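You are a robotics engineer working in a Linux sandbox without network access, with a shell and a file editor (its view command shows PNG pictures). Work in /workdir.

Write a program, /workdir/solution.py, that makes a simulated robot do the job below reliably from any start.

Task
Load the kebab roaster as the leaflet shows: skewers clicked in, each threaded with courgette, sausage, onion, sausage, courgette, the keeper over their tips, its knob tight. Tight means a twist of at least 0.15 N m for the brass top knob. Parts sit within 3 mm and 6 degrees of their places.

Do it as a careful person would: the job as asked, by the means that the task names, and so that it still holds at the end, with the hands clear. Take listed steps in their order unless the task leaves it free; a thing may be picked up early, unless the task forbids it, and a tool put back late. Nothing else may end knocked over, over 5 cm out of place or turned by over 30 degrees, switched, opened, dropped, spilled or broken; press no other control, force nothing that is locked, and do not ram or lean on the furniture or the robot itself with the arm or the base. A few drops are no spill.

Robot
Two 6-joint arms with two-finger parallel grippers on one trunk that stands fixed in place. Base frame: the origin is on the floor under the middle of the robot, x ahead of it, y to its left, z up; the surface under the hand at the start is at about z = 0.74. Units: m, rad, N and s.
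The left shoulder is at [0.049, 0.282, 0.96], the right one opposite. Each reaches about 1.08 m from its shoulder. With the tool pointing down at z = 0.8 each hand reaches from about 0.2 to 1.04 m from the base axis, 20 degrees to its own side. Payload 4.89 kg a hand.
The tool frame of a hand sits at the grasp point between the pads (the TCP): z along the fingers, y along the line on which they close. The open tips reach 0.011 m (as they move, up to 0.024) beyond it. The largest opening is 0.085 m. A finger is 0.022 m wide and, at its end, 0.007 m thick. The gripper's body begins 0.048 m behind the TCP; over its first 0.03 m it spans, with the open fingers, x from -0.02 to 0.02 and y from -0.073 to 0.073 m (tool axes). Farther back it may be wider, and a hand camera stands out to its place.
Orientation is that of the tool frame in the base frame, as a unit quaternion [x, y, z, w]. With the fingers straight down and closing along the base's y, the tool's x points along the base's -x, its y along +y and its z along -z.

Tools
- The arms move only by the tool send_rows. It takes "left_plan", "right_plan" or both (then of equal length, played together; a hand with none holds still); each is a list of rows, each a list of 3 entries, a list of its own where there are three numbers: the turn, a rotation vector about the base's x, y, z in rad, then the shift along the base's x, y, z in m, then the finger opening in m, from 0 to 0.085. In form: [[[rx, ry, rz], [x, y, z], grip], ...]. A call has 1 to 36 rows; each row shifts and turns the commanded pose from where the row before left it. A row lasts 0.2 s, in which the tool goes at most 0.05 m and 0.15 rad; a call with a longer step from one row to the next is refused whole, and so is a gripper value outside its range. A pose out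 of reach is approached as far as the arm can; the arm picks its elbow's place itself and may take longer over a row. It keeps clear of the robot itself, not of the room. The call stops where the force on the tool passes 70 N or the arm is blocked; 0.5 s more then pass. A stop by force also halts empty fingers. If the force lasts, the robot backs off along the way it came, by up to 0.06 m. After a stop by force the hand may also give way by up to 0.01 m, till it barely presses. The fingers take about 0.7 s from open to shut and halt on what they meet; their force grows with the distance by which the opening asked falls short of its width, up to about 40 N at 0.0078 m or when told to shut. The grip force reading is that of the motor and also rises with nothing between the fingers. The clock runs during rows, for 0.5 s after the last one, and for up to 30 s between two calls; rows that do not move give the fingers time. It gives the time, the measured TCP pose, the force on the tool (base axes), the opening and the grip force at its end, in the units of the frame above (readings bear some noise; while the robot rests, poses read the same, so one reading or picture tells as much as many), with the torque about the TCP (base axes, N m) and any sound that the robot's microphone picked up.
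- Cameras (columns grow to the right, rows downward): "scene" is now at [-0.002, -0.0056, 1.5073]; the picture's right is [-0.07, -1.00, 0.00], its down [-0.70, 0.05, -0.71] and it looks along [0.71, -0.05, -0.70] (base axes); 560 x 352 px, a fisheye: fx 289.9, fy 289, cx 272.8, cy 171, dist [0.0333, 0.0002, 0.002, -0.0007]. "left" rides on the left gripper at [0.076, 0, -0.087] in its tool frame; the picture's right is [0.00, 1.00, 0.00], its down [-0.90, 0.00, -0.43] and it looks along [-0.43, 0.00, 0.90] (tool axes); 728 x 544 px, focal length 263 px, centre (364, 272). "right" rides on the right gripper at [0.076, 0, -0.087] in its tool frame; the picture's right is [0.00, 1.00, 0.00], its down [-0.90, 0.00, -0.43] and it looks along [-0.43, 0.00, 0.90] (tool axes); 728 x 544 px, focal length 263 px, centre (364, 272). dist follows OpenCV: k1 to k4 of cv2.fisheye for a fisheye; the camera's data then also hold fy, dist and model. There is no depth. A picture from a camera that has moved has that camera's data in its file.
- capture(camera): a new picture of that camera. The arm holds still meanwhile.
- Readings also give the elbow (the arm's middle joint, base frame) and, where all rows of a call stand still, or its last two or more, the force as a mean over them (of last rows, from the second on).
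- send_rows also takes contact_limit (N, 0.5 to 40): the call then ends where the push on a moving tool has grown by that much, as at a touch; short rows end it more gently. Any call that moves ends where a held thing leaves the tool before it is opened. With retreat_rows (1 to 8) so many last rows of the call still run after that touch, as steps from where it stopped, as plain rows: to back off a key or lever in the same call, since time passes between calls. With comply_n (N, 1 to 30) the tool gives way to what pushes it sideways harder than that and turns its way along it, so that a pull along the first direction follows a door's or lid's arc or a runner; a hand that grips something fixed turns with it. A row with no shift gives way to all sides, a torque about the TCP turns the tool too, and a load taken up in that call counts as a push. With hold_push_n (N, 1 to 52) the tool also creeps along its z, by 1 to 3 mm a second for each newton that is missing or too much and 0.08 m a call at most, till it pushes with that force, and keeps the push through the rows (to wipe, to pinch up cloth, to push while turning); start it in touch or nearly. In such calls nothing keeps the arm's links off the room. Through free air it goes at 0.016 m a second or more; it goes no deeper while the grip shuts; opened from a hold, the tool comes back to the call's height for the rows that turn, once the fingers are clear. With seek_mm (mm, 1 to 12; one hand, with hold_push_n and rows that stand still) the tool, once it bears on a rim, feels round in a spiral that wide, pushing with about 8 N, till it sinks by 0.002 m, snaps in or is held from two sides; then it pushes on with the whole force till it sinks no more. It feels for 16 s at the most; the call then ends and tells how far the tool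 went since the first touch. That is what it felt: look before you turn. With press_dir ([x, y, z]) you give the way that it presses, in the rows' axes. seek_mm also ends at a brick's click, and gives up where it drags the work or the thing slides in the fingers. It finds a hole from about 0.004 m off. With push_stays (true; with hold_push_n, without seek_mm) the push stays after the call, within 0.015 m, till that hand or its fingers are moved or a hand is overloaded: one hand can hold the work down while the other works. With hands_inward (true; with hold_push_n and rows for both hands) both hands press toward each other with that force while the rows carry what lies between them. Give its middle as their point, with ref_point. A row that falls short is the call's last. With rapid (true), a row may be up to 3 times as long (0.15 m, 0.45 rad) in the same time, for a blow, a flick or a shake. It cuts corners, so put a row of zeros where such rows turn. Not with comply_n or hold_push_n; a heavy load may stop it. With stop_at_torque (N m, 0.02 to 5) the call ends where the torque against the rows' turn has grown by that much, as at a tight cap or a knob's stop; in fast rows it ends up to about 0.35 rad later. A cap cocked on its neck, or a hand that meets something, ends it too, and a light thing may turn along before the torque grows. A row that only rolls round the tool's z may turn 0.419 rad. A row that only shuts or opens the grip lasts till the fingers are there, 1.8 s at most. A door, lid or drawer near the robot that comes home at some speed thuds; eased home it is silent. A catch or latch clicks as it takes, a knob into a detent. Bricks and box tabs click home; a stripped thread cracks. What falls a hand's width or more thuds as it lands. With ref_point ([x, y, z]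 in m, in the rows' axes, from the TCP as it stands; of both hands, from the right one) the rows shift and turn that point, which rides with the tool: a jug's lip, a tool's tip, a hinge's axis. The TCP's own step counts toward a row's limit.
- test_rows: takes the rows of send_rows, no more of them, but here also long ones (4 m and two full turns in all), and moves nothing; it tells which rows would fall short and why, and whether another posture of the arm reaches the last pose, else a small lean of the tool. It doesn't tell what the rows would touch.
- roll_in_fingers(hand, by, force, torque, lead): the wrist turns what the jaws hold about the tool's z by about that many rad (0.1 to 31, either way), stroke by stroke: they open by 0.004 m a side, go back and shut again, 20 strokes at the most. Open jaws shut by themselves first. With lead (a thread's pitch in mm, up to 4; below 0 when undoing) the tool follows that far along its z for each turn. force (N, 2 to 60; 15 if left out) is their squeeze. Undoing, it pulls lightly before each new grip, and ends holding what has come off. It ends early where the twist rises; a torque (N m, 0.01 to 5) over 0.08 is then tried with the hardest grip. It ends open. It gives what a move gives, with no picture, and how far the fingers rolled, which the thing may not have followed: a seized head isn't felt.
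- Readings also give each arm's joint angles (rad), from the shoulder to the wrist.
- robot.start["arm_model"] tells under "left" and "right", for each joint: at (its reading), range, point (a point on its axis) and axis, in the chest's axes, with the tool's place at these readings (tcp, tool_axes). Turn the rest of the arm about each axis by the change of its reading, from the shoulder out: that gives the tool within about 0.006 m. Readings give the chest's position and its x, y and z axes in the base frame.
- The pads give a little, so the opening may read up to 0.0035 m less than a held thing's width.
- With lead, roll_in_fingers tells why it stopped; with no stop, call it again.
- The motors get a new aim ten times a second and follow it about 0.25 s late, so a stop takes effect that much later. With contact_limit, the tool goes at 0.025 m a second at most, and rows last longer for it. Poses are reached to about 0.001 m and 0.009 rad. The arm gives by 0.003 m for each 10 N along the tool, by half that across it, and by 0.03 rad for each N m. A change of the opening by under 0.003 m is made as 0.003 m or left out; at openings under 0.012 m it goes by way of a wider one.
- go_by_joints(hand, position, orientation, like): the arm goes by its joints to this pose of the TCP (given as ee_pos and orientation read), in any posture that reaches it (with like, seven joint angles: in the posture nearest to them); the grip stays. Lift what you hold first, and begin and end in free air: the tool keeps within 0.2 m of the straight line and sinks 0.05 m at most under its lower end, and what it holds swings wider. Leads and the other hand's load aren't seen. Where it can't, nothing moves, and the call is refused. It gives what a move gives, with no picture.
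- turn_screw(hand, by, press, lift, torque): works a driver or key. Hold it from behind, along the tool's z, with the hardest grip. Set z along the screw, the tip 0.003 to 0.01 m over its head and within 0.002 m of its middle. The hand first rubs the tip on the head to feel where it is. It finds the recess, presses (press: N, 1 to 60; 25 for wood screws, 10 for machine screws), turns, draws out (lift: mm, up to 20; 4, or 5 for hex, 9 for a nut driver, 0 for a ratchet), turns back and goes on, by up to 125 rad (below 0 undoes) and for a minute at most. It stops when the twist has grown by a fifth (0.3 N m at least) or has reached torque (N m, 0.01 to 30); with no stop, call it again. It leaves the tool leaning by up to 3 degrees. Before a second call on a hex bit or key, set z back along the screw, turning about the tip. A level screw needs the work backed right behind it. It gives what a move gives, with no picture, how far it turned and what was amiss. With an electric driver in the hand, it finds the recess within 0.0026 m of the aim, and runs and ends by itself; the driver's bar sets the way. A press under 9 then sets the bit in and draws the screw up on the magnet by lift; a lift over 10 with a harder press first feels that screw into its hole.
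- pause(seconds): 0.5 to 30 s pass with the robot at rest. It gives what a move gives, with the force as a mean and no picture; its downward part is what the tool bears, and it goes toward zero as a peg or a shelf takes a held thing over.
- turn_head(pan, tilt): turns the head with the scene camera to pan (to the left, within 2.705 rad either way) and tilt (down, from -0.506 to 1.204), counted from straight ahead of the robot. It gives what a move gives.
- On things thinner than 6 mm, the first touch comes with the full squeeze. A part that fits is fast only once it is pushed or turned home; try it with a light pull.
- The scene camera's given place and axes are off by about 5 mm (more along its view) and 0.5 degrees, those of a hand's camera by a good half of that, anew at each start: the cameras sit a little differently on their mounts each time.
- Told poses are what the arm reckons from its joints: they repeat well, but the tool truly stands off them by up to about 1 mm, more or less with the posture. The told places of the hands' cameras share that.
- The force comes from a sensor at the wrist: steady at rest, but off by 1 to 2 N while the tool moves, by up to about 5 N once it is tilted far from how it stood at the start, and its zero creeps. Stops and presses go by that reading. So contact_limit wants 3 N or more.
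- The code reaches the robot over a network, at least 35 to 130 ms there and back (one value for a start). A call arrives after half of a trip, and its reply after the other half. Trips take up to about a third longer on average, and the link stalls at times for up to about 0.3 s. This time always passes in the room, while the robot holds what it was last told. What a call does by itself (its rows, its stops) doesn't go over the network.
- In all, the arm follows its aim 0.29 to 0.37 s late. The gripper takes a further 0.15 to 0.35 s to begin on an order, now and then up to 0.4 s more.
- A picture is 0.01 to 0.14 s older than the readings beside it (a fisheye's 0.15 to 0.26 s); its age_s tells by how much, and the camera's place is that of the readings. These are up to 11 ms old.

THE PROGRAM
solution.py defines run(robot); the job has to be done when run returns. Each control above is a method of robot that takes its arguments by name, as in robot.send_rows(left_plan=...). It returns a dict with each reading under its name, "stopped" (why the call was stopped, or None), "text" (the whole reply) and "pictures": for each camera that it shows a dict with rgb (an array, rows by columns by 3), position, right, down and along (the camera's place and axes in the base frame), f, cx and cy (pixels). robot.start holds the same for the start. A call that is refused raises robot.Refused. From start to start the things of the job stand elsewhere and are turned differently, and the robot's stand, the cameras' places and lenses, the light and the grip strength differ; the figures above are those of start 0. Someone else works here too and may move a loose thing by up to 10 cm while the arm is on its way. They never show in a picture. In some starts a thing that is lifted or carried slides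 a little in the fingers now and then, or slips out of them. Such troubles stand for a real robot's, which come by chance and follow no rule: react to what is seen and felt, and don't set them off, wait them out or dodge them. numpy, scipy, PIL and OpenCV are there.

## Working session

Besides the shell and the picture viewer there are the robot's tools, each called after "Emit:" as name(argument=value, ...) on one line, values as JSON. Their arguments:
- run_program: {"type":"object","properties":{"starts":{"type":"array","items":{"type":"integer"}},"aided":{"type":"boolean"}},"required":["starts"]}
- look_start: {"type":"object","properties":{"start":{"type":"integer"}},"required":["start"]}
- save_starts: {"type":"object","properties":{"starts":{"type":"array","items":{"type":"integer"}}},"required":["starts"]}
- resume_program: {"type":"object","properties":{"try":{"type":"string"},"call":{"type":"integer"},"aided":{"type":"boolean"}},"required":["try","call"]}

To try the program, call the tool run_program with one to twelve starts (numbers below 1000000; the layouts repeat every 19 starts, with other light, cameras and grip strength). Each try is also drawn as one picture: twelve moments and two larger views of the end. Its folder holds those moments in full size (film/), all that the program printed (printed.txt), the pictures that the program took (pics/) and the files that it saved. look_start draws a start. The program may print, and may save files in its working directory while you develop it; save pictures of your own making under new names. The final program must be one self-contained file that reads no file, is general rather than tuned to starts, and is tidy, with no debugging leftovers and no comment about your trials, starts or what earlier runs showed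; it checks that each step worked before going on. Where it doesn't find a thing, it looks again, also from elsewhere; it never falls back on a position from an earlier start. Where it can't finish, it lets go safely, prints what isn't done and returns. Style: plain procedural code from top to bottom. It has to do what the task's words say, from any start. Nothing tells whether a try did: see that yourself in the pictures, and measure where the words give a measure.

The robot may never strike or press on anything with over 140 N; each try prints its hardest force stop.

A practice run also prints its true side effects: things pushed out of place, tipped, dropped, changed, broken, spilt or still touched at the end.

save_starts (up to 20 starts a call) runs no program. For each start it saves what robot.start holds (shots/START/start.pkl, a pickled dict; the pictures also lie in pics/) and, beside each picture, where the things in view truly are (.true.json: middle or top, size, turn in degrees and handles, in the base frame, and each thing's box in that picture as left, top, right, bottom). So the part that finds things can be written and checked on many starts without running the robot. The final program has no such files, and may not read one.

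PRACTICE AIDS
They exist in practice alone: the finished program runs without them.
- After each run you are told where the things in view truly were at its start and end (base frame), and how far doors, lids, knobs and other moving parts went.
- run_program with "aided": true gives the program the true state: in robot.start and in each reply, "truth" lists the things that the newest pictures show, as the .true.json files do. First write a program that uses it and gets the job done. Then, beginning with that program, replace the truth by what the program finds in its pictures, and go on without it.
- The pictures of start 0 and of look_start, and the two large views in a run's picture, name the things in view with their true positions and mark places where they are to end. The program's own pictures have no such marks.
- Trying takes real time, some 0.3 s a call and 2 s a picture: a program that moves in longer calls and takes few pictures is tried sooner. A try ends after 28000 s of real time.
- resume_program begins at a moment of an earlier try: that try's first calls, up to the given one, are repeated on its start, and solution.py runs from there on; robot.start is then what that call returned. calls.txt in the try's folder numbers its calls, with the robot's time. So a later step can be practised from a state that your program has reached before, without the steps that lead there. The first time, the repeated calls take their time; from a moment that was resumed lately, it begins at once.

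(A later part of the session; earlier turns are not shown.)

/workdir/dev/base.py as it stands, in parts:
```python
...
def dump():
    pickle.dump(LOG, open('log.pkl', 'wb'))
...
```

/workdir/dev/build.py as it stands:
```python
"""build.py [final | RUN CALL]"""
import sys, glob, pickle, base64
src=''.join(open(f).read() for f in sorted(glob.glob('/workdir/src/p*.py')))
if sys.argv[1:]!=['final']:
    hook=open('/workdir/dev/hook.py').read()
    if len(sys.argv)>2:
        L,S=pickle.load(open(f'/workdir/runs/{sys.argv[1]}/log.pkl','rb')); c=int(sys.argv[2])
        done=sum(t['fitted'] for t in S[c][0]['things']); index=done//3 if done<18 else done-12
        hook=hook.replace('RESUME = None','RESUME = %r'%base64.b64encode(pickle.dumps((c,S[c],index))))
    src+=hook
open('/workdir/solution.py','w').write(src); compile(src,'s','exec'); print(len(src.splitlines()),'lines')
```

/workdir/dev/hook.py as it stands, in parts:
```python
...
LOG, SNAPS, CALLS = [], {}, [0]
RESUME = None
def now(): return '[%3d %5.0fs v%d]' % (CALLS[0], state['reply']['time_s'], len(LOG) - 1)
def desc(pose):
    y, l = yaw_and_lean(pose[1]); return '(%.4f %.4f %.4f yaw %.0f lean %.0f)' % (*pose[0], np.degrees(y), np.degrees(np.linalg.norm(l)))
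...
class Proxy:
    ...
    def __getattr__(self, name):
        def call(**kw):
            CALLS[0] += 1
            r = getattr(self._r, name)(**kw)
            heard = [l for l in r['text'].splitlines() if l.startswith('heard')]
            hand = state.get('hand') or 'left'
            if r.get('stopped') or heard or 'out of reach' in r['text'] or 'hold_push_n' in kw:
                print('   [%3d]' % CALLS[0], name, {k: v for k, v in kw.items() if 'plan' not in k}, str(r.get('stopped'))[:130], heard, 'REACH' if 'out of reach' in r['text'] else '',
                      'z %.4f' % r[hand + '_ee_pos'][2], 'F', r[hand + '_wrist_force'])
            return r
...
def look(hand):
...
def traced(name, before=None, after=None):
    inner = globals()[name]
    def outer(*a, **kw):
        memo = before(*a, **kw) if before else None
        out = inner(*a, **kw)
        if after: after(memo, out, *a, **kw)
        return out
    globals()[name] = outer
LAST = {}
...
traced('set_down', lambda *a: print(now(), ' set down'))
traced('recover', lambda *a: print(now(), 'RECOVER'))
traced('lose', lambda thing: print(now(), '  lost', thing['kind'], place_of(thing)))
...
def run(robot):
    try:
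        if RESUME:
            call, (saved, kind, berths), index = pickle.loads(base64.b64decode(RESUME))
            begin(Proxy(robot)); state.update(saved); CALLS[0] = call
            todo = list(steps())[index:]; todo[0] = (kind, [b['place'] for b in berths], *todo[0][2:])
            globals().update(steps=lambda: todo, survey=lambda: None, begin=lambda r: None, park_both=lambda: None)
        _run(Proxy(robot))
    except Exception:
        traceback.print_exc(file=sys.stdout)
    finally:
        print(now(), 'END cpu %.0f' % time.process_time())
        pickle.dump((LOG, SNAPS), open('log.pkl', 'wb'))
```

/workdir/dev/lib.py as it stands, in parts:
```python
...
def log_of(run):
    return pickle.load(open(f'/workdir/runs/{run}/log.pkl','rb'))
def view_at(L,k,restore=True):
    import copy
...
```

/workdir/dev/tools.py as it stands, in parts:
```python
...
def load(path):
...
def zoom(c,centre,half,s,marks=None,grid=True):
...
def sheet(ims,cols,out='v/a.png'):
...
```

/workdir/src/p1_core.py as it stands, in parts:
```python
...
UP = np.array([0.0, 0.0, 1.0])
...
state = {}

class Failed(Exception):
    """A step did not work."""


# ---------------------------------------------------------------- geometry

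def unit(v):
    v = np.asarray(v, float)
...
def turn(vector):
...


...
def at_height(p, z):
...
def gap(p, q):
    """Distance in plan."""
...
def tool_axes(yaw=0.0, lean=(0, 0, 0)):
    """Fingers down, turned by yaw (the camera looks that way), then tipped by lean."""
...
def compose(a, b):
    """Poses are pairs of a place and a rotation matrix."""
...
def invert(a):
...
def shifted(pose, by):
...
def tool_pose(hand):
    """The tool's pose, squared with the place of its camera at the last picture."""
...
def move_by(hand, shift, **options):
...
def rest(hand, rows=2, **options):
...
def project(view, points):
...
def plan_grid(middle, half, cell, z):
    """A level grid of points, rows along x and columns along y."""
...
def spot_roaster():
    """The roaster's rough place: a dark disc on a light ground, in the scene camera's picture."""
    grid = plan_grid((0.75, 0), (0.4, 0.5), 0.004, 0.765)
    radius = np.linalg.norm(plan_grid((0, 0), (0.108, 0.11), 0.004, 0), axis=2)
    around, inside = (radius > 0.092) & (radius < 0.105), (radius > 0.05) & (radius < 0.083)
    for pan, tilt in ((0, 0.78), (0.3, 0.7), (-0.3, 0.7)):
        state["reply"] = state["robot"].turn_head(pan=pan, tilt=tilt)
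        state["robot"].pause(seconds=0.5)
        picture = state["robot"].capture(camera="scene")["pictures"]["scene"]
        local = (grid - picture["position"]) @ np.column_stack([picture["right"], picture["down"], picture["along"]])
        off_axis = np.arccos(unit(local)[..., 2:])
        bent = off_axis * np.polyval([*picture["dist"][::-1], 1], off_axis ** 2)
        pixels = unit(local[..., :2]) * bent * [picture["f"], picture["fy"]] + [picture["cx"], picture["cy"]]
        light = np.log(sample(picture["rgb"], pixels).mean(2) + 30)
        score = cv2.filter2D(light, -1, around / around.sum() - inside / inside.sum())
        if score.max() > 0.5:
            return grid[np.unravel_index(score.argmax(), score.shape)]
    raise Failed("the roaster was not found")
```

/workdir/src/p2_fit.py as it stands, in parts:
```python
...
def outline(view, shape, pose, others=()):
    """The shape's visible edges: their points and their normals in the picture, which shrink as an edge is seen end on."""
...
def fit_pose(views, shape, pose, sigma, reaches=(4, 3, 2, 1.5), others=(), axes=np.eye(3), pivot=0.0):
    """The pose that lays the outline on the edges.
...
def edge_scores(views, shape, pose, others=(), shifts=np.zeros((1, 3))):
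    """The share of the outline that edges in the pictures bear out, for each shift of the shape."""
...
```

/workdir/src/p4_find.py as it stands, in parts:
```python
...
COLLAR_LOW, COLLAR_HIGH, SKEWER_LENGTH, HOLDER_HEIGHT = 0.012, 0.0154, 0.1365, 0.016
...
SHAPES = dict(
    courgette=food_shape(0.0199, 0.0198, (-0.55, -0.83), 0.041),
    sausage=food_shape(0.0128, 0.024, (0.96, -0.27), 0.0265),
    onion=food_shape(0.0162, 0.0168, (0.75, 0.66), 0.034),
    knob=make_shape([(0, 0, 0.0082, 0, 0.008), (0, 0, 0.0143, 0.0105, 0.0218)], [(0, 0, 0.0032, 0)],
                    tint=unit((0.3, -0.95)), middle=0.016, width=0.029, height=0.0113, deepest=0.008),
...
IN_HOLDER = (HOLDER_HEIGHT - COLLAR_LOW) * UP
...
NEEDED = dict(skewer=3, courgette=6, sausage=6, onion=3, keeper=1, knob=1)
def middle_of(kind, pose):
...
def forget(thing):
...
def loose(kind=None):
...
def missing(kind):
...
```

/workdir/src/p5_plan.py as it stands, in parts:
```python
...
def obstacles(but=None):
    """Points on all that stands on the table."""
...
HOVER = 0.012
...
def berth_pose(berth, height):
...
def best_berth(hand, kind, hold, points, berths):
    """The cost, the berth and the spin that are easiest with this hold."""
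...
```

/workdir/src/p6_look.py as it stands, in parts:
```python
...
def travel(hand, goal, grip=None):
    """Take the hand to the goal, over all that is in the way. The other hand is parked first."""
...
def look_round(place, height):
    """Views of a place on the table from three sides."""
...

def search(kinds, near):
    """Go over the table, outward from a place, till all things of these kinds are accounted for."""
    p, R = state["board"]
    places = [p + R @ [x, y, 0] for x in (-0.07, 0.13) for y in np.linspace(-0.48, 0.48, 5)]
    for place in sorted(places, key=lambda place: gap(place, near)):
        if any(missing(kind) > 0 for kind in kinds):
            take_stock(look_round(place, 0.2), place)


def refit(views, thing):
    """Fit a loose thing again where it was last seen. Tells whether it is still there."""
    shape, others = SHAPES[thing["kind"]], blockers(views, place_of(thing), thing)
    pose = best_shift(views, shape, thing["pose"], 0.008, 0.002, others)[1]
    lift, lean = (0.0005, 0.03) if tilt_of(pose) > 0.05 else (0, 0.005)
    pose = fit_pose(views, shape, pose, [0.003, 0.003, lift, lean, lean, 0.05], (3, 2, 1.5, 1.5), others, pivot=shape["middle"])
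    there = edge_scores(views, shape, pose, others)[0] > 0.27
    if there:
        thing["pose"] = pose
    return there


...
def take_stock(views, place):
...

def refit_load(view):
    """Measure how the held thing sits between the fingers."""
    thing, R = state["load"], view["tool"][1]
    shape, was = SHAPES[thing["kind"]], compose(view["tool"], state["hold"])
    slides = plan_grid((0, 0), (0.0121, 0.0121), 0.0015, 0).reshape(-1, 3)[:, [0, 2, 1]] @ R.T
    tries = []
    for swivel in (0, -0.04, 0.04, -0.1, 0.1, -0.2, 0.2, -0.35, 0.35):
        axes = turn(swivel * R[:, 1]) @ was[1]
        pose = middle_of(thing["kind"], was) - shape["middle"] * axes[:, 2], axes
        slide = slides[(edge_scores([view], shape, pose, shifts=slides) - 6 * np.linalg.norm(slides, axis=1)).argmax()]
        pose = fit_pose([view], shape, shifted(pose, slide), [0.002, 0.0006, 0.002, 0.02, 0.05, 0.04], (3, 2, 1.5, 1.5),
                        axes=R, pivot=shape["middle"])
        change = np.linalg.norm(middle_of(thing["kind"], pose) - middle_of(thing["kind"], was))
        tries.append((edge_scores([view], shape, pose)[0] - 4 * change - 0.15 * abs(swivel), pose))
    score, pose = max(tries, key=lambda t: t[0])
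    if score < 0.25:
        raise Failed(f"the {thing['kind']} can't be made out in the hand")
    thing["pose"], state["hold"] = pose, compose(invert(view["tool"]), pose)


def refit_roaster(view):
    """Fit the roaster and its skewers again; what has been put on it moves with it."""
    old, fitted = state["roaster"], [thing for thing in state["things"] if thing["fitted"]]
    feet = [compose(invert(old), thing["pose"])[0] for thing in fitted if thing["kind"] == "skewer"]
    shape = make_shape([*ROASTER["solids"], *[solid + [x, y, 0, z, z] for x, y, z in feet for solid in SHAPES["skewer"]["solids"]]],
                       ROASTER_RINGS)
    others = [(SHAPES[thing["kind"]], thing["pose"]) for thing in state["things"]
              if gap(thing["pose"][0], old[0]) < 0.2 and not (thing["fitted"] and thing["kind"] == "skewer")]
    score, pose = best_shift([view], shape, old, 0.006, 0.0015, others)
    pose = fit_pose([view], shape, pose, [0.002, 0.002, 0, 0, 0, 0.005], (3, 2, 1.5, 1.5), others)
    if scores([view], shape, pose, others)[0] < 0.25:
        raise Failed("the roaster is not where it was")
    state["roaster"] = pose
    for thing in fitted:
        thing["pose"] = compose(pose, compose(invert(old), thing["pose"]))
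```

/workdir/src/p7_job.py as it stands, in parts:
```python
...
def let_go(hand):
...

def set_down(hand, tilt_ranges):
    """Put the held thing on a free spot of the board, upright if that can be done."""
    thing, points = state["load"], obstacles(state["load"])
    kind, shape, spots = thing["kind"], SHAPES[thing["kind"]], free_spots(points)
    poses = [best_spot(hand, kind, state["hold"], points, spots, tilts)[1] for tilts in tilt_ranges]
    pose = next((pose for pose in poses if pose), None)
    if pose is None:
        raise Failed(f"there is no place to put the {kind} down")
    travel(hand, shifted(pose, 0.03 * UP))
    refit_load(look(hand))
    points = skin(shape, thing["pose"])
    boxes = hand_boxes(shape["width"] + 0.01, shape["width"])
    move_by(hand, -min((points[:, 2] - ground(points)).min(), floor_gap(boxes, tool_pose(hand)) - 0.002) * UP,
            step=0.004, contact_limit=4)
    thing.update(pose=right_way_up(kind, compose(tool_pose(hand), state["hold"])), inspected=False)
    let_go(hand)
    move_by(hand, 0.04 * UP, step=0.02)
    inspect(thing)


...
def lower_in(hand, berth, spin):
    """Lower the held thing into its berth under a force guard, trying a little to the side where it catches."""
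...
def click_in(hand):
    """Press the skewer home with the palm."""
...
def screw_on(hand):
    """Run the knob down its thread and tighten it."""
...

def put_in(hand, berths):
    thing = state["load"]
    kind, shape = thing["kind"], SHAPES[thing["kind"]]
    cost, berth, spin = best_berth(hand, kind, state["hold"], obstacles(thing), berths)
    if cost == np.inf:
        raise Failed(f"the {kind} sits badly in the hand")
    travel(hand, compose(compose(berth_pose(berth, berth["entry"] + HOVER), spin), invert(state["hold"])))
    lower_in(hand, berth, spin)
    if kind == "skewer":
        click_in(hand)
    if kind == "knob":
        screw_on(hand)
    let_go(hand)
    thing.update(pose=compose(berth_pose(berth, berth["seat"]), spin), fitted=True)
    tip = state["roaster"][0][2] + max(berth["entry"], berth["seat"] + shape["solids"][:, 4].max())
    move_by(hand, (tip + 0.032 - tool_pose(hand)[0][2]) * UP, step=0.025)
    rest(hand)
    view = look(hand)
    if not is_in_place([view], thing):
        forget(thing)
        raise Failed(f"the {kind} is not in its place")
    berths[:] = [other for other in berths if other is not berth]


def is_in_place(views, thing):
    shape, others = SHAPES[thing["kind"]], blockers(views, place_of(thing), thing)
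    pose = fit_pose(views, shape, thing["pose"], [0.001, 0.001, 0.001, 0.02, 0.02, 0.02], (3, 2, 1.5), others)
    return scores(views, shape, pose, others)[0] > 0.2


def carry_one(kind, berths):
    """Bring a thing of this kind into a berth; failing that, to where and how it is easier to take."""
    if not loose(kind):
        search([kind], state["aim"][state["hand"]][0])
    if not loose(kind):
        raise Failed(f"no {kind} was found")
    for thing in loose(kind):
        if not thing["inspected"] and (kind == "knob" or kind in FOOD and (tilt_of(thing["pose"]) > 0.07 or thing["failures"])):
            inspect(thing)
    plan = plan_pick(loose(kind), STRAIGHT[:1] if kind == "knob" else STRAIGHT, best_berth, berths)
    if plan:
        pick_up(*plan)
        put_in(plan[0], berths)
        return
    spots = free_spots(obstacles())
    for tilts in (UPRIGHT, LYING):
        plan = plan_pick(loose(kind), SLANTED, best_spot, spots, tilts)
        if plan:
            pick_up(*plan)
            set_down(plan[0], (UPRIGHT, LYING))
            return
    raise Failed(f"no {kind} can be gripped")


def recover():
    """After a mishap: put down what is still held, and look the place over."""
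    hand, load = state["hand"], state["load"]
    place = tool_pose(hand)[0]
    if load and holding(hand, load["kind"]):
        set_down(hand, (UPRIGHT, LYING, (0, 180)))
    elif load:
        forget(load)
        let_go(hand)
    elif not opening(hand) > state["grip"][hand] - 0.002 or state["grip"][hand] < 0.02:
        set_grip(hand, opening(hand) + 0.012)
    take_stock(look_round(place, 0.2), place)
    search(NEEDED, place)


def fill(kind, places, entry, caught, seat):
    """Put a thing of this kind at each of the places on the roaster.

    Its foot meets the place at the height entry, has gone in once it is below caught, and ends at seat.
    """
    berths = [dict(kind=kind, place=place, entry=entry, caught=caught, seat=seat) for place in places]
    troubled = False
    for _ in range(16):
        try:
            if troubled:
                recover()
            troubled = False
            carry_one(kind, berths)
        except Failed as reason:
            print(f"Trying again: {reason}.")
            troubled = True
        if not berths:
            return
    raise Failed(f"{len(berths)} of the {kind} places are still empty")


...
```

```bash
cd /workdir && cut -c1-260 runs/010_start0/printed.txt | head -150
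```

```text
[ 39    70s v15]   found  missing {}
[ 39    70s v15] roaster [ 0.7797 -0.0698  0.7517] offset [ 0.4 -0.1 -0.3]
[ 39    70s v15] CARRY skewer 3 cpu 25
[ 39    70s v15]  pick right (0.8344 -0.2204 0.8518 yaw -0 lean 0) tilt 0 play 0.02
[ 41    97s v16]    refit skewer [ 0.834 -0.22   0.852] True edge 0.39 moved [0.  0.3 0. ]
[ 46   105s v17]  held open 0.0048 grip 36.7 F [-0.9 -0.1 -0.8]
[ 49   109s v18]    load edge 0.51 slid [ 0.1 -0.  -1.8] turned [-0.  -0.1  0. ] | roaster 0.91 [0.1 0.7]
   [ 54] send_rows {'contact_limit': 5} stopped in row 1 (right hand): the force on the tool changed by as much as was asked; the commanded pose now lies on the row's lin []  z 0.8603 F [-0.2, -0.1, 0.1]
[ 54   116s v18]  lowered (0.8040 -0.1109 0.8606 yaw -45 lean 0) foot 0.0152 F [-0.2 -0.1  0.1]
   [ 55] send_rows {'hold_push_n': 50, 'press_dir': [0, 0, -1]} None ['heard: snap']  z 0.8555 F [-13.7, -3.3, 49.5]
   [ 56] send_rows {'hold_push_n': 2, 'press_dir': [0, 0, -1]} None []  z 0.8558 F [-3.4, 0.6, 2.9]
[ 60   124s v19]  in place skewer True 0.57
[ 60   124s v19] CARRY skewer 2 cpu 27
[ 60   124s v19]  pick left (0.7698 0.0804 0.8524 yaw 0 lean 0) tilt 0 play 0.02
[ 64   135s v20]    refit skewer [0.771 0.08  0.853] True edge 0.39 moved [1.5 0.  0. ]
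[ 67   140s v21]    refit skewer [0.769 0.081 0.853] True edge 0.57 moved [-1.9  0.1 -0. ]
[ 69   142s v21]  held open 0.0048 grip 36.4 F [0.3 0.1 0.4]
[ 72   146s v22]    load edge 0.45 slid [ 6.3 -0.  -5.3] turned [ 0.  -2.5  0. ] | roaster 0.81 [-0.3 -0.8]
[ 75   148s v23]    load edge 0.49 slid [ 1.5 -0.1 -2.8] turned [-0.1 -0.  -0. ] | roaster 0.83 [0.1 0. ]
   [ 78] send_rows {'contact_limit': 4} stopped in row 9 (left hand): the force on the tool changed by as much as was asked; the commanded pose now lies on the row's line []  z 0.8630 F [-0.2, -0.3, 1.3]
[ 80   154s v24]    load edge 0.54 slid [ 4.1 -0.5  3.2] turned [-0.4 -2.2 -0.1] | roaster 0.83 [-0.   0.1]
   [ 83] send_rows {'contact_limit': 4} stopped in row 9 (left hand): the force on the tool changed by as much as was asked; the commanded pose now lies on the row's line []  z 0.8664 F [-0.7, -0.3, 0.9]
[ 85   159s v25]    load edge 0.59 slid [ 0.  -0.1  0.3] turned [-0.   0.1 -0. ] | roaster 0.83 [-0.2  0. ]
   [ 87] send_rows {'contact_limit': 4} stopped in row 6 (left hand): the force on the tool changed by as much as was asked; the commanded pose now lies on the row's line []  z 0.8716 F [0.1, 0.0, 0.5]
[ 89   163s v26]    load edge 0.61 slid [0.  0.  0.1] turned [-0.   0.2 -0. ] | roaster 0.84 [ 0.1 -0.2]
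   [ 94] send_rows {'contact_limit': 4} stopped in row 7 (left hand): the force on the tool changed by as much as was asked; the commanded pose now lies on the row's line []  z 0.8703 F [0.1, -0.2, -0.4]
[ 96   170s v27]    load edge 0.52 slid [-2.9  0.2  0. ] turned [0.3 2.2 0.1] | roaster 0.85 [0.2 0.2]
   [ 99] send_rows {'contact_limit': 4} stopped in row 10 (left hand): the force on the tool changed by as much as was asked; the commanded pose now lies on the row's lin []  z 0.8634 F [-0.5, 0.3, 0.9]
Trying again: the skewer would not go in.
[100   175s v27] RECOVER
[100   175s v27]  set down
[103   180s v28]    load edge 0.52 slid [-2.  -0.1  2.4] turned [-0.3 -0.2 -0.1]
   [104] send_rows {'contact_limit': 4} stopped in row 8 (left hand): the force on the tool changed by as much as was asked; the commanded pose now lies on the row's line []  z 0.8504 F [0.1, -0.1, 1.1]
[113   198s v31]   lost skewer [0.6417 0.015  0.8534]
Trying again: the skewer is not where it was.
[113   198s v31] RECOVER
[120   209s v34]   found [] missing {'skewer': 1}
[126   220s v37]   found [] missing {'skewer': 1}
[132   231s v40]    refit courgette [0.64  0.369 0.76 ] True edge 0.73 moved [ 2.2 -0.7  0. ]
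[132   231s v40]   found [] missing {'skewer': 1}
[138   243s v43]   found [] missing {'skewer': 1}
[144   254s v46]    refit skewer [0.834 0.08  0.852] True edge 0.54 moved [-1.1 -1.1  0. ]
[144   254s v46]   found [] missing {'skewer': 1}
[152   272s v49]   found [] missing {'skewer': 1}
[158   284s v52]   found [] missing {'skewer': 1}
[166   301s v55]   found [] missing {'skewer': 1}
[172   312s v58]   found [] missing {'skewer': 1}
[180   330s v61]   found [] missing {'skewer': 1}
[186   341s v64]   found [] missing {'skewer': 1}
[186   341s v64] CARRY skewer 2 cpu 36
[186   341s v64]  pick left (0.8342 0.0797 0.8522 yaw -0 lean 0) tilt 0 play 0.02
[190   352s v65]    refit skewer [0.834 0.08  0.852] True edge 0.37 moved [0.2 0.5 0. ]
[195   359s v66]  held open 0.0048 grip 36.7 F [-0.3 -0.4  0.2]
[198   363s v67]    load edge 0.46 slid [10.8 -0.2 -6.2] turned [-0.  -5.8 -0. ] | roaster 0.81 [-0.2 -0. ]
[201   365s v68]    load edge 0.48 slid [ 0.  -0.1  1.3] turned [-0.1 -0.2 -0. ] | roaster 0.84 [-0.3 -0.1]
   [204] send_rows {'contact_limit': 4} stopped in row 9 (left hand): the force on the tool changed by as much as was asked; the commanded pose now lies on the row's line []  z 0.8663 F [-0.6, -0.4, 1.1]
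[206   371s v69]    load edge 0.48 slid [ 0.1 -0.  -0.1] turned [-0.1  0.1 -0. ] | roaster 0.82 [0.2 0.1]
   [209] send_rows {'contact_limit': 4} stopped in row 9 (left hand): the force on the tool changed by as much as was asked; the commanded pose now lies on the row's line []  z 0.8661 F [-0.5, 0.0, 1.2]
[211   376s v70]    load edge 0.49 slid [-0.  0.  0.] turned [-0. -0. -0.] | roaster 0.83 [-0.  -0.2]
   [214] send_rows {'contact_limit': 4} stopped in row 8 (left hand): the force on the tool changed by as much as was asked; the commanded pose now lies on the row's line []  z 0.8670 F [-0.5, 0.0, -1.2]
[216   381s v71]    load edge 0.47 slid [-1.6 -0.1 -0.2] turned [-0.2  2.1 -0. ] | roaster 0.83 [0.3 0.1]
   [220] send_rows {'contact_limit': 4} stopped in row 5 (left hand): the force on the tool changed by as much as was asked; the commanded pose now lies on the row's line []  z 0.8723 F [0.2, -1.0, 0.4]
[222   387s v72]    load edge 0.50 slid [ 0.3  0.  -0.2] turned [0.2 0.1 0.1] | roaster 0.83 [-0.1  0. ]
   [225] send_rows {'contact_limit': 4} stopped in row 10 (left hand): the force on the tool changed by as much as was asked; the commanded pose now lies on the row's lin []  z 0.8650 F [0.1, -0.4, 0.8]
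Trying again: the skewer would not go in.
[226   393s v72] RECOVER
[226   393s v72]  set down
[229   397s v73]    load edge 0.43 slid [-4.9 -0.2  1.8] turned [-0.6  2.1 -0.1]
   [230] send_rows {'contact_limit': 4} stopped in row 7 (left hand): the force on the tool changed by as much as was asked; the commanded pose now lies on the row's line []  z 0.8507 F [-0.3, -0.2, 0.4]
[239   415s v76]   lost skewer [0.6445 0.0147 0.8548]
Trying again: the skewer is not where it was.
[239   415s v76] RECOVER
[246   426s v79]    refit courgette [0.666 0.2   0.761] True edge 0.76 moved [1.2 0.9 0. ]
[246   426s v79]   found [] missing {'skewer': 2}
[252   437s v82]   found [] missing {'skewer': 2}
[258   448s v85]   found [] missing {'skewer': 2}
[264   460s v88]   found [] missing {'skewer': 2}
[270   472s v91]   found [] missing {'skewer': 2}
[278   490s v94]    refit sausage [ 0.78  -0.19   0.764] True edge 0.69 moved [ 1.5  0.2 -0. ]
[278   490s v94]    refit knob [ 0.647 -0.127  0.767] True edge 0.60 moved [ 1.6 -0.6 -0. ]
[278   490s v94]   found [] missing {'skewer': 2}
[284   501s v97]   found [] missing {'skewer': 2}
[292   518s v100]    refit courgette [0.665 0.199 0.761] True edge 0.70 moved [-0.6 -1.4  0. ]
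[292   518s v100]   found [] missing {'skewer': 2}
[298   529s v103]   found [] missing {'skewer': 2}
[306   547s v106]   found [] missing {'skewer': 2}
[312   558s v109]   found [] missing {'skewer': 2}
[312   558s v109] CARRY skewer 2 cpu 46
[318   568s v112]   found [] missing {'skewer': 2}
[324   579s v115]   found [] missing {'skewer': 2}
[330   591s v118]   found [] missing {'skewer': 2}
[336   602s v121]   found [] missing {'skewer': 2}
[342   614s v124]   found [] missing {'skewer': 2}
[348   625s v127]   found [] missing {'skewer': 2}
[356   644s v130]   found [] missing {'skewer': 2}
[362   655s v133]   found [] missing {'skewer': 2}
[368   667s v136]   found [] missing {'skewer': 2}
[374   678s v139]   found [] missing {'skewer': 2}
Trying again: no skewer was found.
[374   678s v139] RECOVER
[380   689s v142]   found [] missing {'skewer': 2}
[386   699s v145]   found [] missing {'skewer': 2}
[392   710s v148]   found [] missing {'skewer': 2}
[398   722s v151]   found [] missing {'skewer': 2}
[404   733s v154]   found [] missing {'skewer': 2}
[410   745s v157]   found [] missing {'skewer': 2}
[416   757s v160]   found [] missing {'skewer': 2}
[424   775s v163]    refit knob [ 0.647 -0.127  0.767] True edge 0.63 moved [ 0.8 -1.4 -0. ]
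[424   775s v163]   found [] missing {'skewer': 2}
[430   786s v166]   found [] missing {'skewer': 2}
[436   798s v169]   found [] missing {'skewer': 2}
[442   809s v172]   found [] missing {'skewer': 2}
[442   809s v172] CARRY skewer 2 cpu 60
[448   819s v175]   found [] missing {'skewer': 2}
[454   830s v178]   found [] missing {'skewer': 2}
[460   842s v181]   found [] missing {'skewer': 2}
[466   854s v184]   found [] missing {'skewer': 2}
[472   866s v187]   found [] missing {'skewer': 2}
[478   877s v190]   found [] missing {'skewer': 2}
[486   895s v193]   found [] missing {'skewer': 2}
[492   906s v196]   found [] missing {'skewer': 2}
[498   918s v199]   found [] missing {'skewer': 2}
[504   930s v202]   found [] missing {'skewer': 2}
Trying again: no skewer was found.
[504   930s v202] RECOVER
[510   940s v205]   found [] missing {'skewer': 2}
[516   950s v208]   found [] missing {'skewer': 2}
[522   961s v211]   found [] missing {'skewer': 2}
[528   973s v214]   found [] missing {'skewer': 2}
[534   984s v217]   found [] missing {'skewer': 2}
[540   996s v220]   found [] missing {'skewer': 2}
[546  1008s v223]   found [] missing {'skewer': 2}
[554  1026s v226]   found [] missing {'skewer': 2}
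[560  1037s v229]   found [] missing {'skewer': 2}
[566  1049s v232]   found [] missing {'skewer': 2}
[572  1060s v235]   found [] missing {'skewer': 2}
[572  1060s v235] CARRY skewer 2 cpu 74
[578  1071s v238]   found [] missing {'skewer': 2}
[584  1082s v241]   found [] missing {'skewer': 2}
[590  1094s v244]   found [] missing {'skewer': 2}
[596  1105s v247]   found [] missing {'skewer': 2}
[602  1117s v250]   found [] missing {'skewer': 2}
[608  1128s v253]   found [] missing {'skewer': 2}
[616  1147s v256]   found [] missing {'skewer': 2}
[622  1158s v259]   found [] missing {'skewer': 2}
[628  1170s v262]   found [] missing {'skewer': 2}
[634  1181s v265]   found [] missing {'skewer': 2}
Trying again: no skewer was found.
[634  1181s v265] RECOVER
[640  1191s v268]   found [] missing {'skewer': 2}
```

```bash
cd /workdir && python3 - <<'E'
import pickle
L,S=pickle.load(open('runs/010_start0/log.pkl','rb'))
pickle.dump((L[:100],{k:v for k,v in S.items() if k<300}),open('runs/010_start0/log.pkl','wb'))
E
rm -rf runs/010_start0/pics; df -h /workdir | tail -1
cat > dev/v2.py <<'E'
exec(open('/workdir/dev/lib.py').read())
L,S=log_of('010_start0'); ims=[]
for k in (18,22,67):
    v=view_at(L,k); nominal=compose(v['tool'],state['hold']); print(state['mount'][v['hand']], state['hold'][0], np.degrees(Rotation.from_matrix(state['hold'][1]@tool_axes().T).as_rotvec()))
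    ims.append(zoom(v,(364,290),80,4,grid=False)); ims.append(zoom(v,(364,290),80,4,project(v,outline(v,SHAPES['skewer'],nominal)[0]),grid=False))
sheet(ims[::2]+ims[1::2],3)
E
python3 dev/v2.py
```

```text
/dev/vda        252G  2.0G   80G   3% /
[ 0.0008 -0.0011 -0.0023  0.0004 -0.0083  0.0039] [ 0.0002 -0.      0.0955] [0.0004 0.3037 0.133 ]
[-0.0003 -0.002   0.0019 -0.0016 -0.0061  0.0075] [0.0001 0.     0.096 ] [0.0001 0.2269 0.0685]
[-0.0003 -0.002   0.0019 -0.0016 -0.0061  0.0075] [-0.0003 -0.      0.0966] [-0.     -0.0403  0.0435]
```

View /workdir/v/a.png

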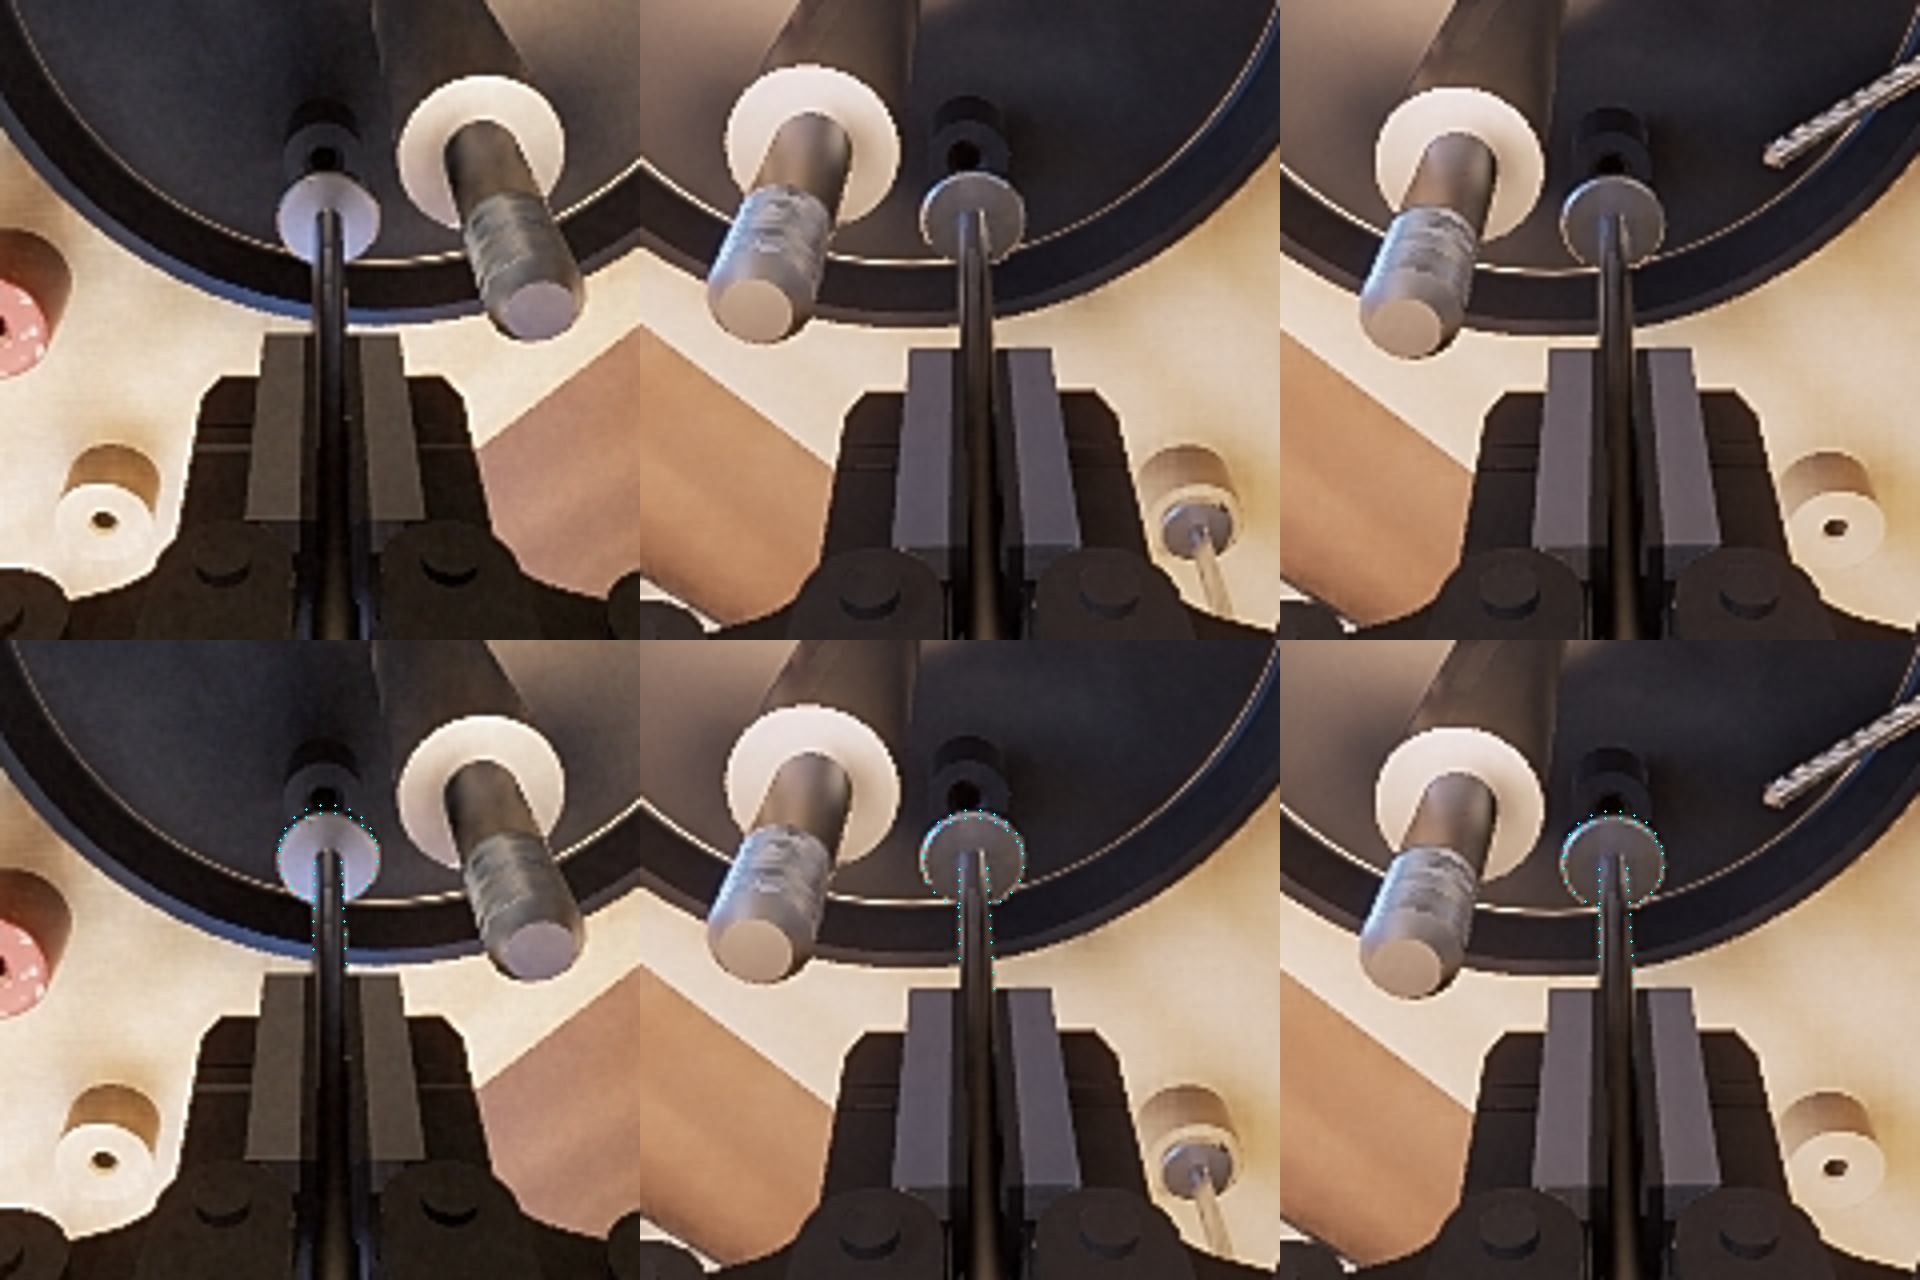

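```bash
cd /workdir && python3 - <<'E'
s=open('src/p1_core.py').read()
s=s.replace('''class Failed(Exception):
    """A step did not work."""
''','''class Failed(Exception):
    """A step did not work, but may be tried again."""


class Stuck(Exception):
    """The job can't go on."""
''')
s=s.replace('raise Failed("the roaster was not found")','raise Stuck("the roaster was not found")')
open('src/p1_core.py','w').write(s)

s=open('src/p6_look.py').read()
a=s.index('def search('); b=s.index('def refit(views')
s=s[:a]+'''def search(kinds, near, radius=np.inf, height=0.2):
    """Go over the table, outward from a place, till all things of these kinds are accounted for."""
    p, R = state["board"]
    places = [p + R @ [x, y, 0] for x in (-0.07, 0.13) for y in np.linspace(-0.48, 0.48, 5)]
    for place in sorted(places, key=lambda place: gap(place, near)):
        if gap(place, near) < radius and any(missing(kind) > 0 for kind in kinds):
            take_stock(look_round(place, height), place)


'''+s[b:]
a=s.index('def refit_load('); b=s.index('def refit_roaster(')
s=s[:a]+'''def refit_load(view):
    """Measure how the held thing sits between the fingers. It has slid only where the picture leaves no doubt."""
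    thing, R = state["load"], view["tool"][1]
    kind, shape, was = thing["kind"], SHAPES[thing["kind"]], compose(view["tool"], state["hold"])
    sigma = [0.0004, 0.0004, 0.0002, 0.005, 0.003, 0.01] if kind == "skewer" else [0.001, 0.0006, 0.001, 0.02, 0.04, 0.04]
    slides = plan_grid((0, 0), (0.0121, 0.0121), 0.0015, 0).reshape(-1, 3)[:, [0, 2, 1]] @ R.T
    starts = [(0.0, was)]
    for swivel in (0, -0.04, 0.04, -0.1, 0.1, -0.2, 0.2, -0.35, 0.35):
        axes = turn(swivel * R[:, 1]) @ was[1]
        pose = middle_of(kind, was) - shape["middle"] * axes[:, 2], axes
        slide = slides[(edge_scores([view], shape, pose, shifts=slides) - 6 * np.linalg.norm(slides, axis=1)).argmax()]
        starts.append((0.04 + 0.08 * (kind == "skewer") + 6 * np.linalg.norm(slide) + 0.15 * abs(swivel), shifted(pose, slide)))
    poses = [fit_pose([view], shape, pose, sigma, (3, 2, 1.5, 1.5), axes=R, pivot=shape["middle"]) for _, pose in starts]
    found = [edge_scores([view], shape, pose)[0] for pose in poses]
    best = np.argmax([score - doubt for score, (doubt, _) in zip(found, starts)])
    if found[best] < 0.22:
        raise Failed(f"the {kind} can't be made out in the hand")
    thing["pose"], state["hold"] = poses[best], compose(invert(view["tool"]), poses[best])


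'''+s[b:]
open('src/p6_look.py','w').write(s)

s=open('src/p7_job.py').read()
s=s.replace('''def set_down(hand, tilt_ranges):
    """Put the held thing on a free spot of the board, upright if that can be done."""
    thing, points = state["load"], obstacles(state["load"])
''','''def empty_holders():
    """The holders that have no skewer in them, as berths."""
    places = [compose(invert(state["roaster"]), holder["pose"])[0] for holder in loose("holder")
              if all(gap(holder["pose"][0], skewer["pose"][0]) > 0.005 or skewer is state["load"] for skewer in loose("skewer"))]
    return [dict(kind="skewer", place=at_height(place, 0), entry=HOLDER_HEIGHT, caught=HOLDER_HEIGHT - 0.005, seat=IN_HOLDER[2])
            for place in places]


def set_down(hand, tilt_ranges):
    """Put the held thing on a free spot of the board, upright if that can be done; a skewer into a holder."""
    thing, points = state["load"], obstacles(state["load"])
    if thing["kind"] == "skewer" and empty_holders():
        bring_in(hand, empty_holders())
        let_go(hand)
        return
''')
a=s.index('def put_in('); b=s.index('def is_in_place')
s=s[:a]+'''def bring_in(hand, berths):
    """Carry the held thing to one of the berths and lower it in. Gives the berth."""
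    thing = state["load"]
    cost, berth, spin = best_berth(hand, thing["kind"], state["hold"], obstacles(thing), berths)
    if cost == np.inf:
        raise Failed(f"the {thing['kind']} sits badly in the hand")
    travel(hand, compose(compose(berth_pose(berth, berth["entry"] + HOVER), spin), invert(state["hold"])))
    lower_in(hand, berth, spin)
    thing["pose"] = compose(berth_pose(berth, berth["seat"]), spin)
    return berth


def put_in(hand, berths):
    thing, kind = state["load"], state["load"]["kind"]
    berth = bring_in(hand, berths)
    if kind == "skewer":
        click_in(hand)
    if kind == "knob":
        screw_on(hand)
    let_go(hand)
    thing["fitted"] = True
    top = state["roaster"][0][2] + max(berth["entry"], berth["seat"] + SHAPES[kind]["solids"][:, 4].max())
    move_by(hand, (top + 0.032 - tool_pose(hand)[0][2]) * UP, step=0.025)
    rest(hand)
    if not is_in_place([look(hand)], thing):
        forget(thing)
        raise Failed(f"the {kind} is not in its place")
    berths[:] = [other for other in berths if other is not berth]


'''+s[b:]
s=s.replace('''    if not loose(kind):
        search([kind], state["aim"][state["hand"]][0])
    if not loose(kind):
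        raise Failed(f"no {kind} was found")
''','''    for height in (0.2, 0.14):
        if not loose(kind):
            search([kind], state["aim"][state["hand"]][0], height=height)
    if not loose(kind):
        raise Stuck(f"no {kind} was found")
''')
s=s.replace('''    search(NEEDED, place)
''','''    search(NEEDED, place, 0.3)
''')
s=s.replace('''    raise Failed(f"{len(berths)} of the {kind} places are still empty")''','''    raise Stuck(f"{len(berths)} of the {kind} places are still empty")''')
s=s.replace('''    except Failed as reason:
        print(f"Stopped''','''    except (Failed, Stuck) as reason:
        print(f"Stopped''')
open('src/p7_job.py','w').write(s)

s=open('dev/hook.py').read()
s=s.replace('''            CALLS[0] += 1
''','''            CALLS[0] += 1
            if state.get('reply') and state['reply']['time_s'] > T_MAX or LAST.get('mishaps', 0) > MISHAPS: raise SystemError('dev limit')
''')
s=s.replace('RESUME = None\n','RESUME = None\nT_MAX, MISHAPS = 1300, 2\n')
s=s.replace("traced('recover', lambda *a: print(now(), 'RECOVER'))","traced('recover', lambda *a: (LAST.update(mishaps=LAST.get('mishaps', 0) + 1), print(now(), 'RECOVER')))")
s=s.replace("    except Exception:\n        traceback.print_exc(file=sys.stdout)","    except Exception:\n        print(traceback.format_exc()[-900:])")
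s=s.replace("        pickle.dump((LOG, SNAPS), open('log.pkl', 'wb'))","        pickle.dump((LOG, SNAPS), open('log.pkl', 'wb'))\n        open('trace.txt', 'w').write(''.join(TRACE)); _print(''.join(l for l in TRACE if l[:1] not in '[ ' or ' END ' in l)[-700:])")
s=s.replace("def now():","TRACE, _print = [], print\ndef print(*a, end='\\n'): TRACE.append(' '.join(map(str, a)) + end)\ndef now():")
open('dev/hook.py','w').write(s)
E
cat > dev/t24.py <<'E'
exec(open('/workdir/dev/lib.py').read())
L,S=log_of('010_start0')
for k in (18,22,67):
    v=view_at(L,k); m=state['hold']; refit_load(v); h=state['hold']; print(k,(h[0]-m[0])*1000,np.degrees(Rotation.from_matrix(h[1] @ m[1].T).as_rotvec()))
E
python3 dev/t24.py; python3 dev/build.py
```

```text
18 [-0.3142  0.0316 -0.0309] [-0.0173 -0.0616  0.0005]
22 [-0.0694  0.044  -0.0139] [-0.039  -0.0123  0.0007]
67 [ 0.1556 -0.0265  0.004 ] [0.0077 0.0262 0.    ]
1490 lines
```

Emit:
run_program(starts=[0])

```text
start 0: the program ran to its end; ended at 935 s after 514 calls; force stops 0; side effects: roaster spider is still touched; picture: runs/011_start0/film.png
truly, at the start (base frame, m): courgette round middle [0.567, 0.232, 0.759], turned -58.0 degrees; courgette round middle [0.64, 0.368, 0.759], turned 99.0 degrees; courgette round middle [0.563, -0.014, 0.757], turned 167.0 degrees; sausage chunk middle [0.78, -0.421, 0.764], turned 170.0 degrees; sausage chunk middle [0.78, -0.19, 0.764], turned 25.0 degrees; sausage chunk middle [0.56, -0.177, 0.757], turned 179.0 degrees; red onion round middle [0.867, -0.278, 0.76], turned -85.0 degrees; red onion round middle [0.565, -0.076, 0.756], turned 161.0 degrees; red onion round middle [0.634, 0.11, 0.76], turned 172.0 degrees; sausage chunk middle [0.592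, -0.263, 0.764], turned -119.0 degrees; sausage chunk middle [0.544, -0.304, 0.753], turned 82.0 degrees; sausage chunk middle [0.56, -0.491, 0.757], turned -168.0 degrees; courgette round middle [0.801, 0.142, 0.762], turned 9.0 degrees; courgette round middle [0.666, 0.199, 0.762], turned 88.0 degrees; courgette round middle [0.713, 0.091, 0.762], turned 128.0 degrees; three-armed keeper middle [0.854, 0.261, 0.759], turned 33.0 degrees
truly, at the end (base frame, m): courgette round middle [0.804, -0.111, 0.789], turned -34.0 degrees; courgette round middle [0.805, -0.028, 0.874], turned -96.0 degrees; courgette round middle [0.805, -0.112, 0.874], turned 136.0 degrees; sausage chunk middle [0.803, -0.029, 0.811], turned -150.0 degrees; sausage chunk middle [0.804, -0.111, 0.852], turned -110.0 degrees; sausage chunk middle [0.733, -0.07, 0.811], turned -174.0 degrees; red onion round middle [0.804, -0.029, 0.831], turned -31.0 degrees; red onion round middle [0.733, -0.07, 0.831], turned 166.0 degrees; red onion round middle [0.804, -0.112, 0.831], turned 124.0 degrees; sausage chunk middle [0.805, -0.112, 0.811], turned -164.0 degrees; sausage chunk middle [0.731, -0.07, 0.852], turned 150.0 degrees; sausage chunk middle [0.805, -0.028, 0.852], turned -123.0 degrees; courgette round middle [0.733, -0.07, 0.874], turned -51.0 degrees; courgette round middle [0.733, -0.07, 0.789], turned 87.0 degrees; courgette round middle [0.805, -0.029, 0.789], turned 180.0 degrees; three-armed keeper middle [0.785, -0.081, 0.938], turned 22.0 degrees
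 File "solution.py", line 221, in move
    return send(hand, poses[1:], **options)
  File "solution.py", line 210, in send
    if not take_reply(hand, state["robot"].send_rows(**{hand + "_plan": steps[first:first + 36]}, **options)):
                            ~~~~~~~~~~~~~~~~~~~~~~~~^^^^^^^^^^^^^^^^^^^^^^^^^^^^^^^^^^^^^^^^^^^^^^^^^^^^^^^^
  File "solution.py", line 1423, in call
    if state.get('reply') and state['reply']['time_s'] > T_MAX or LAST.get('mishaps', 0) > MISHAPS: raise SystemError('dev limit')
                                                                                                    ^^^^^^^^^^^^^^^^^^^^^^^^^^^^^^
SystemError: dev limit

[515   935s v130] END cpu 145
```

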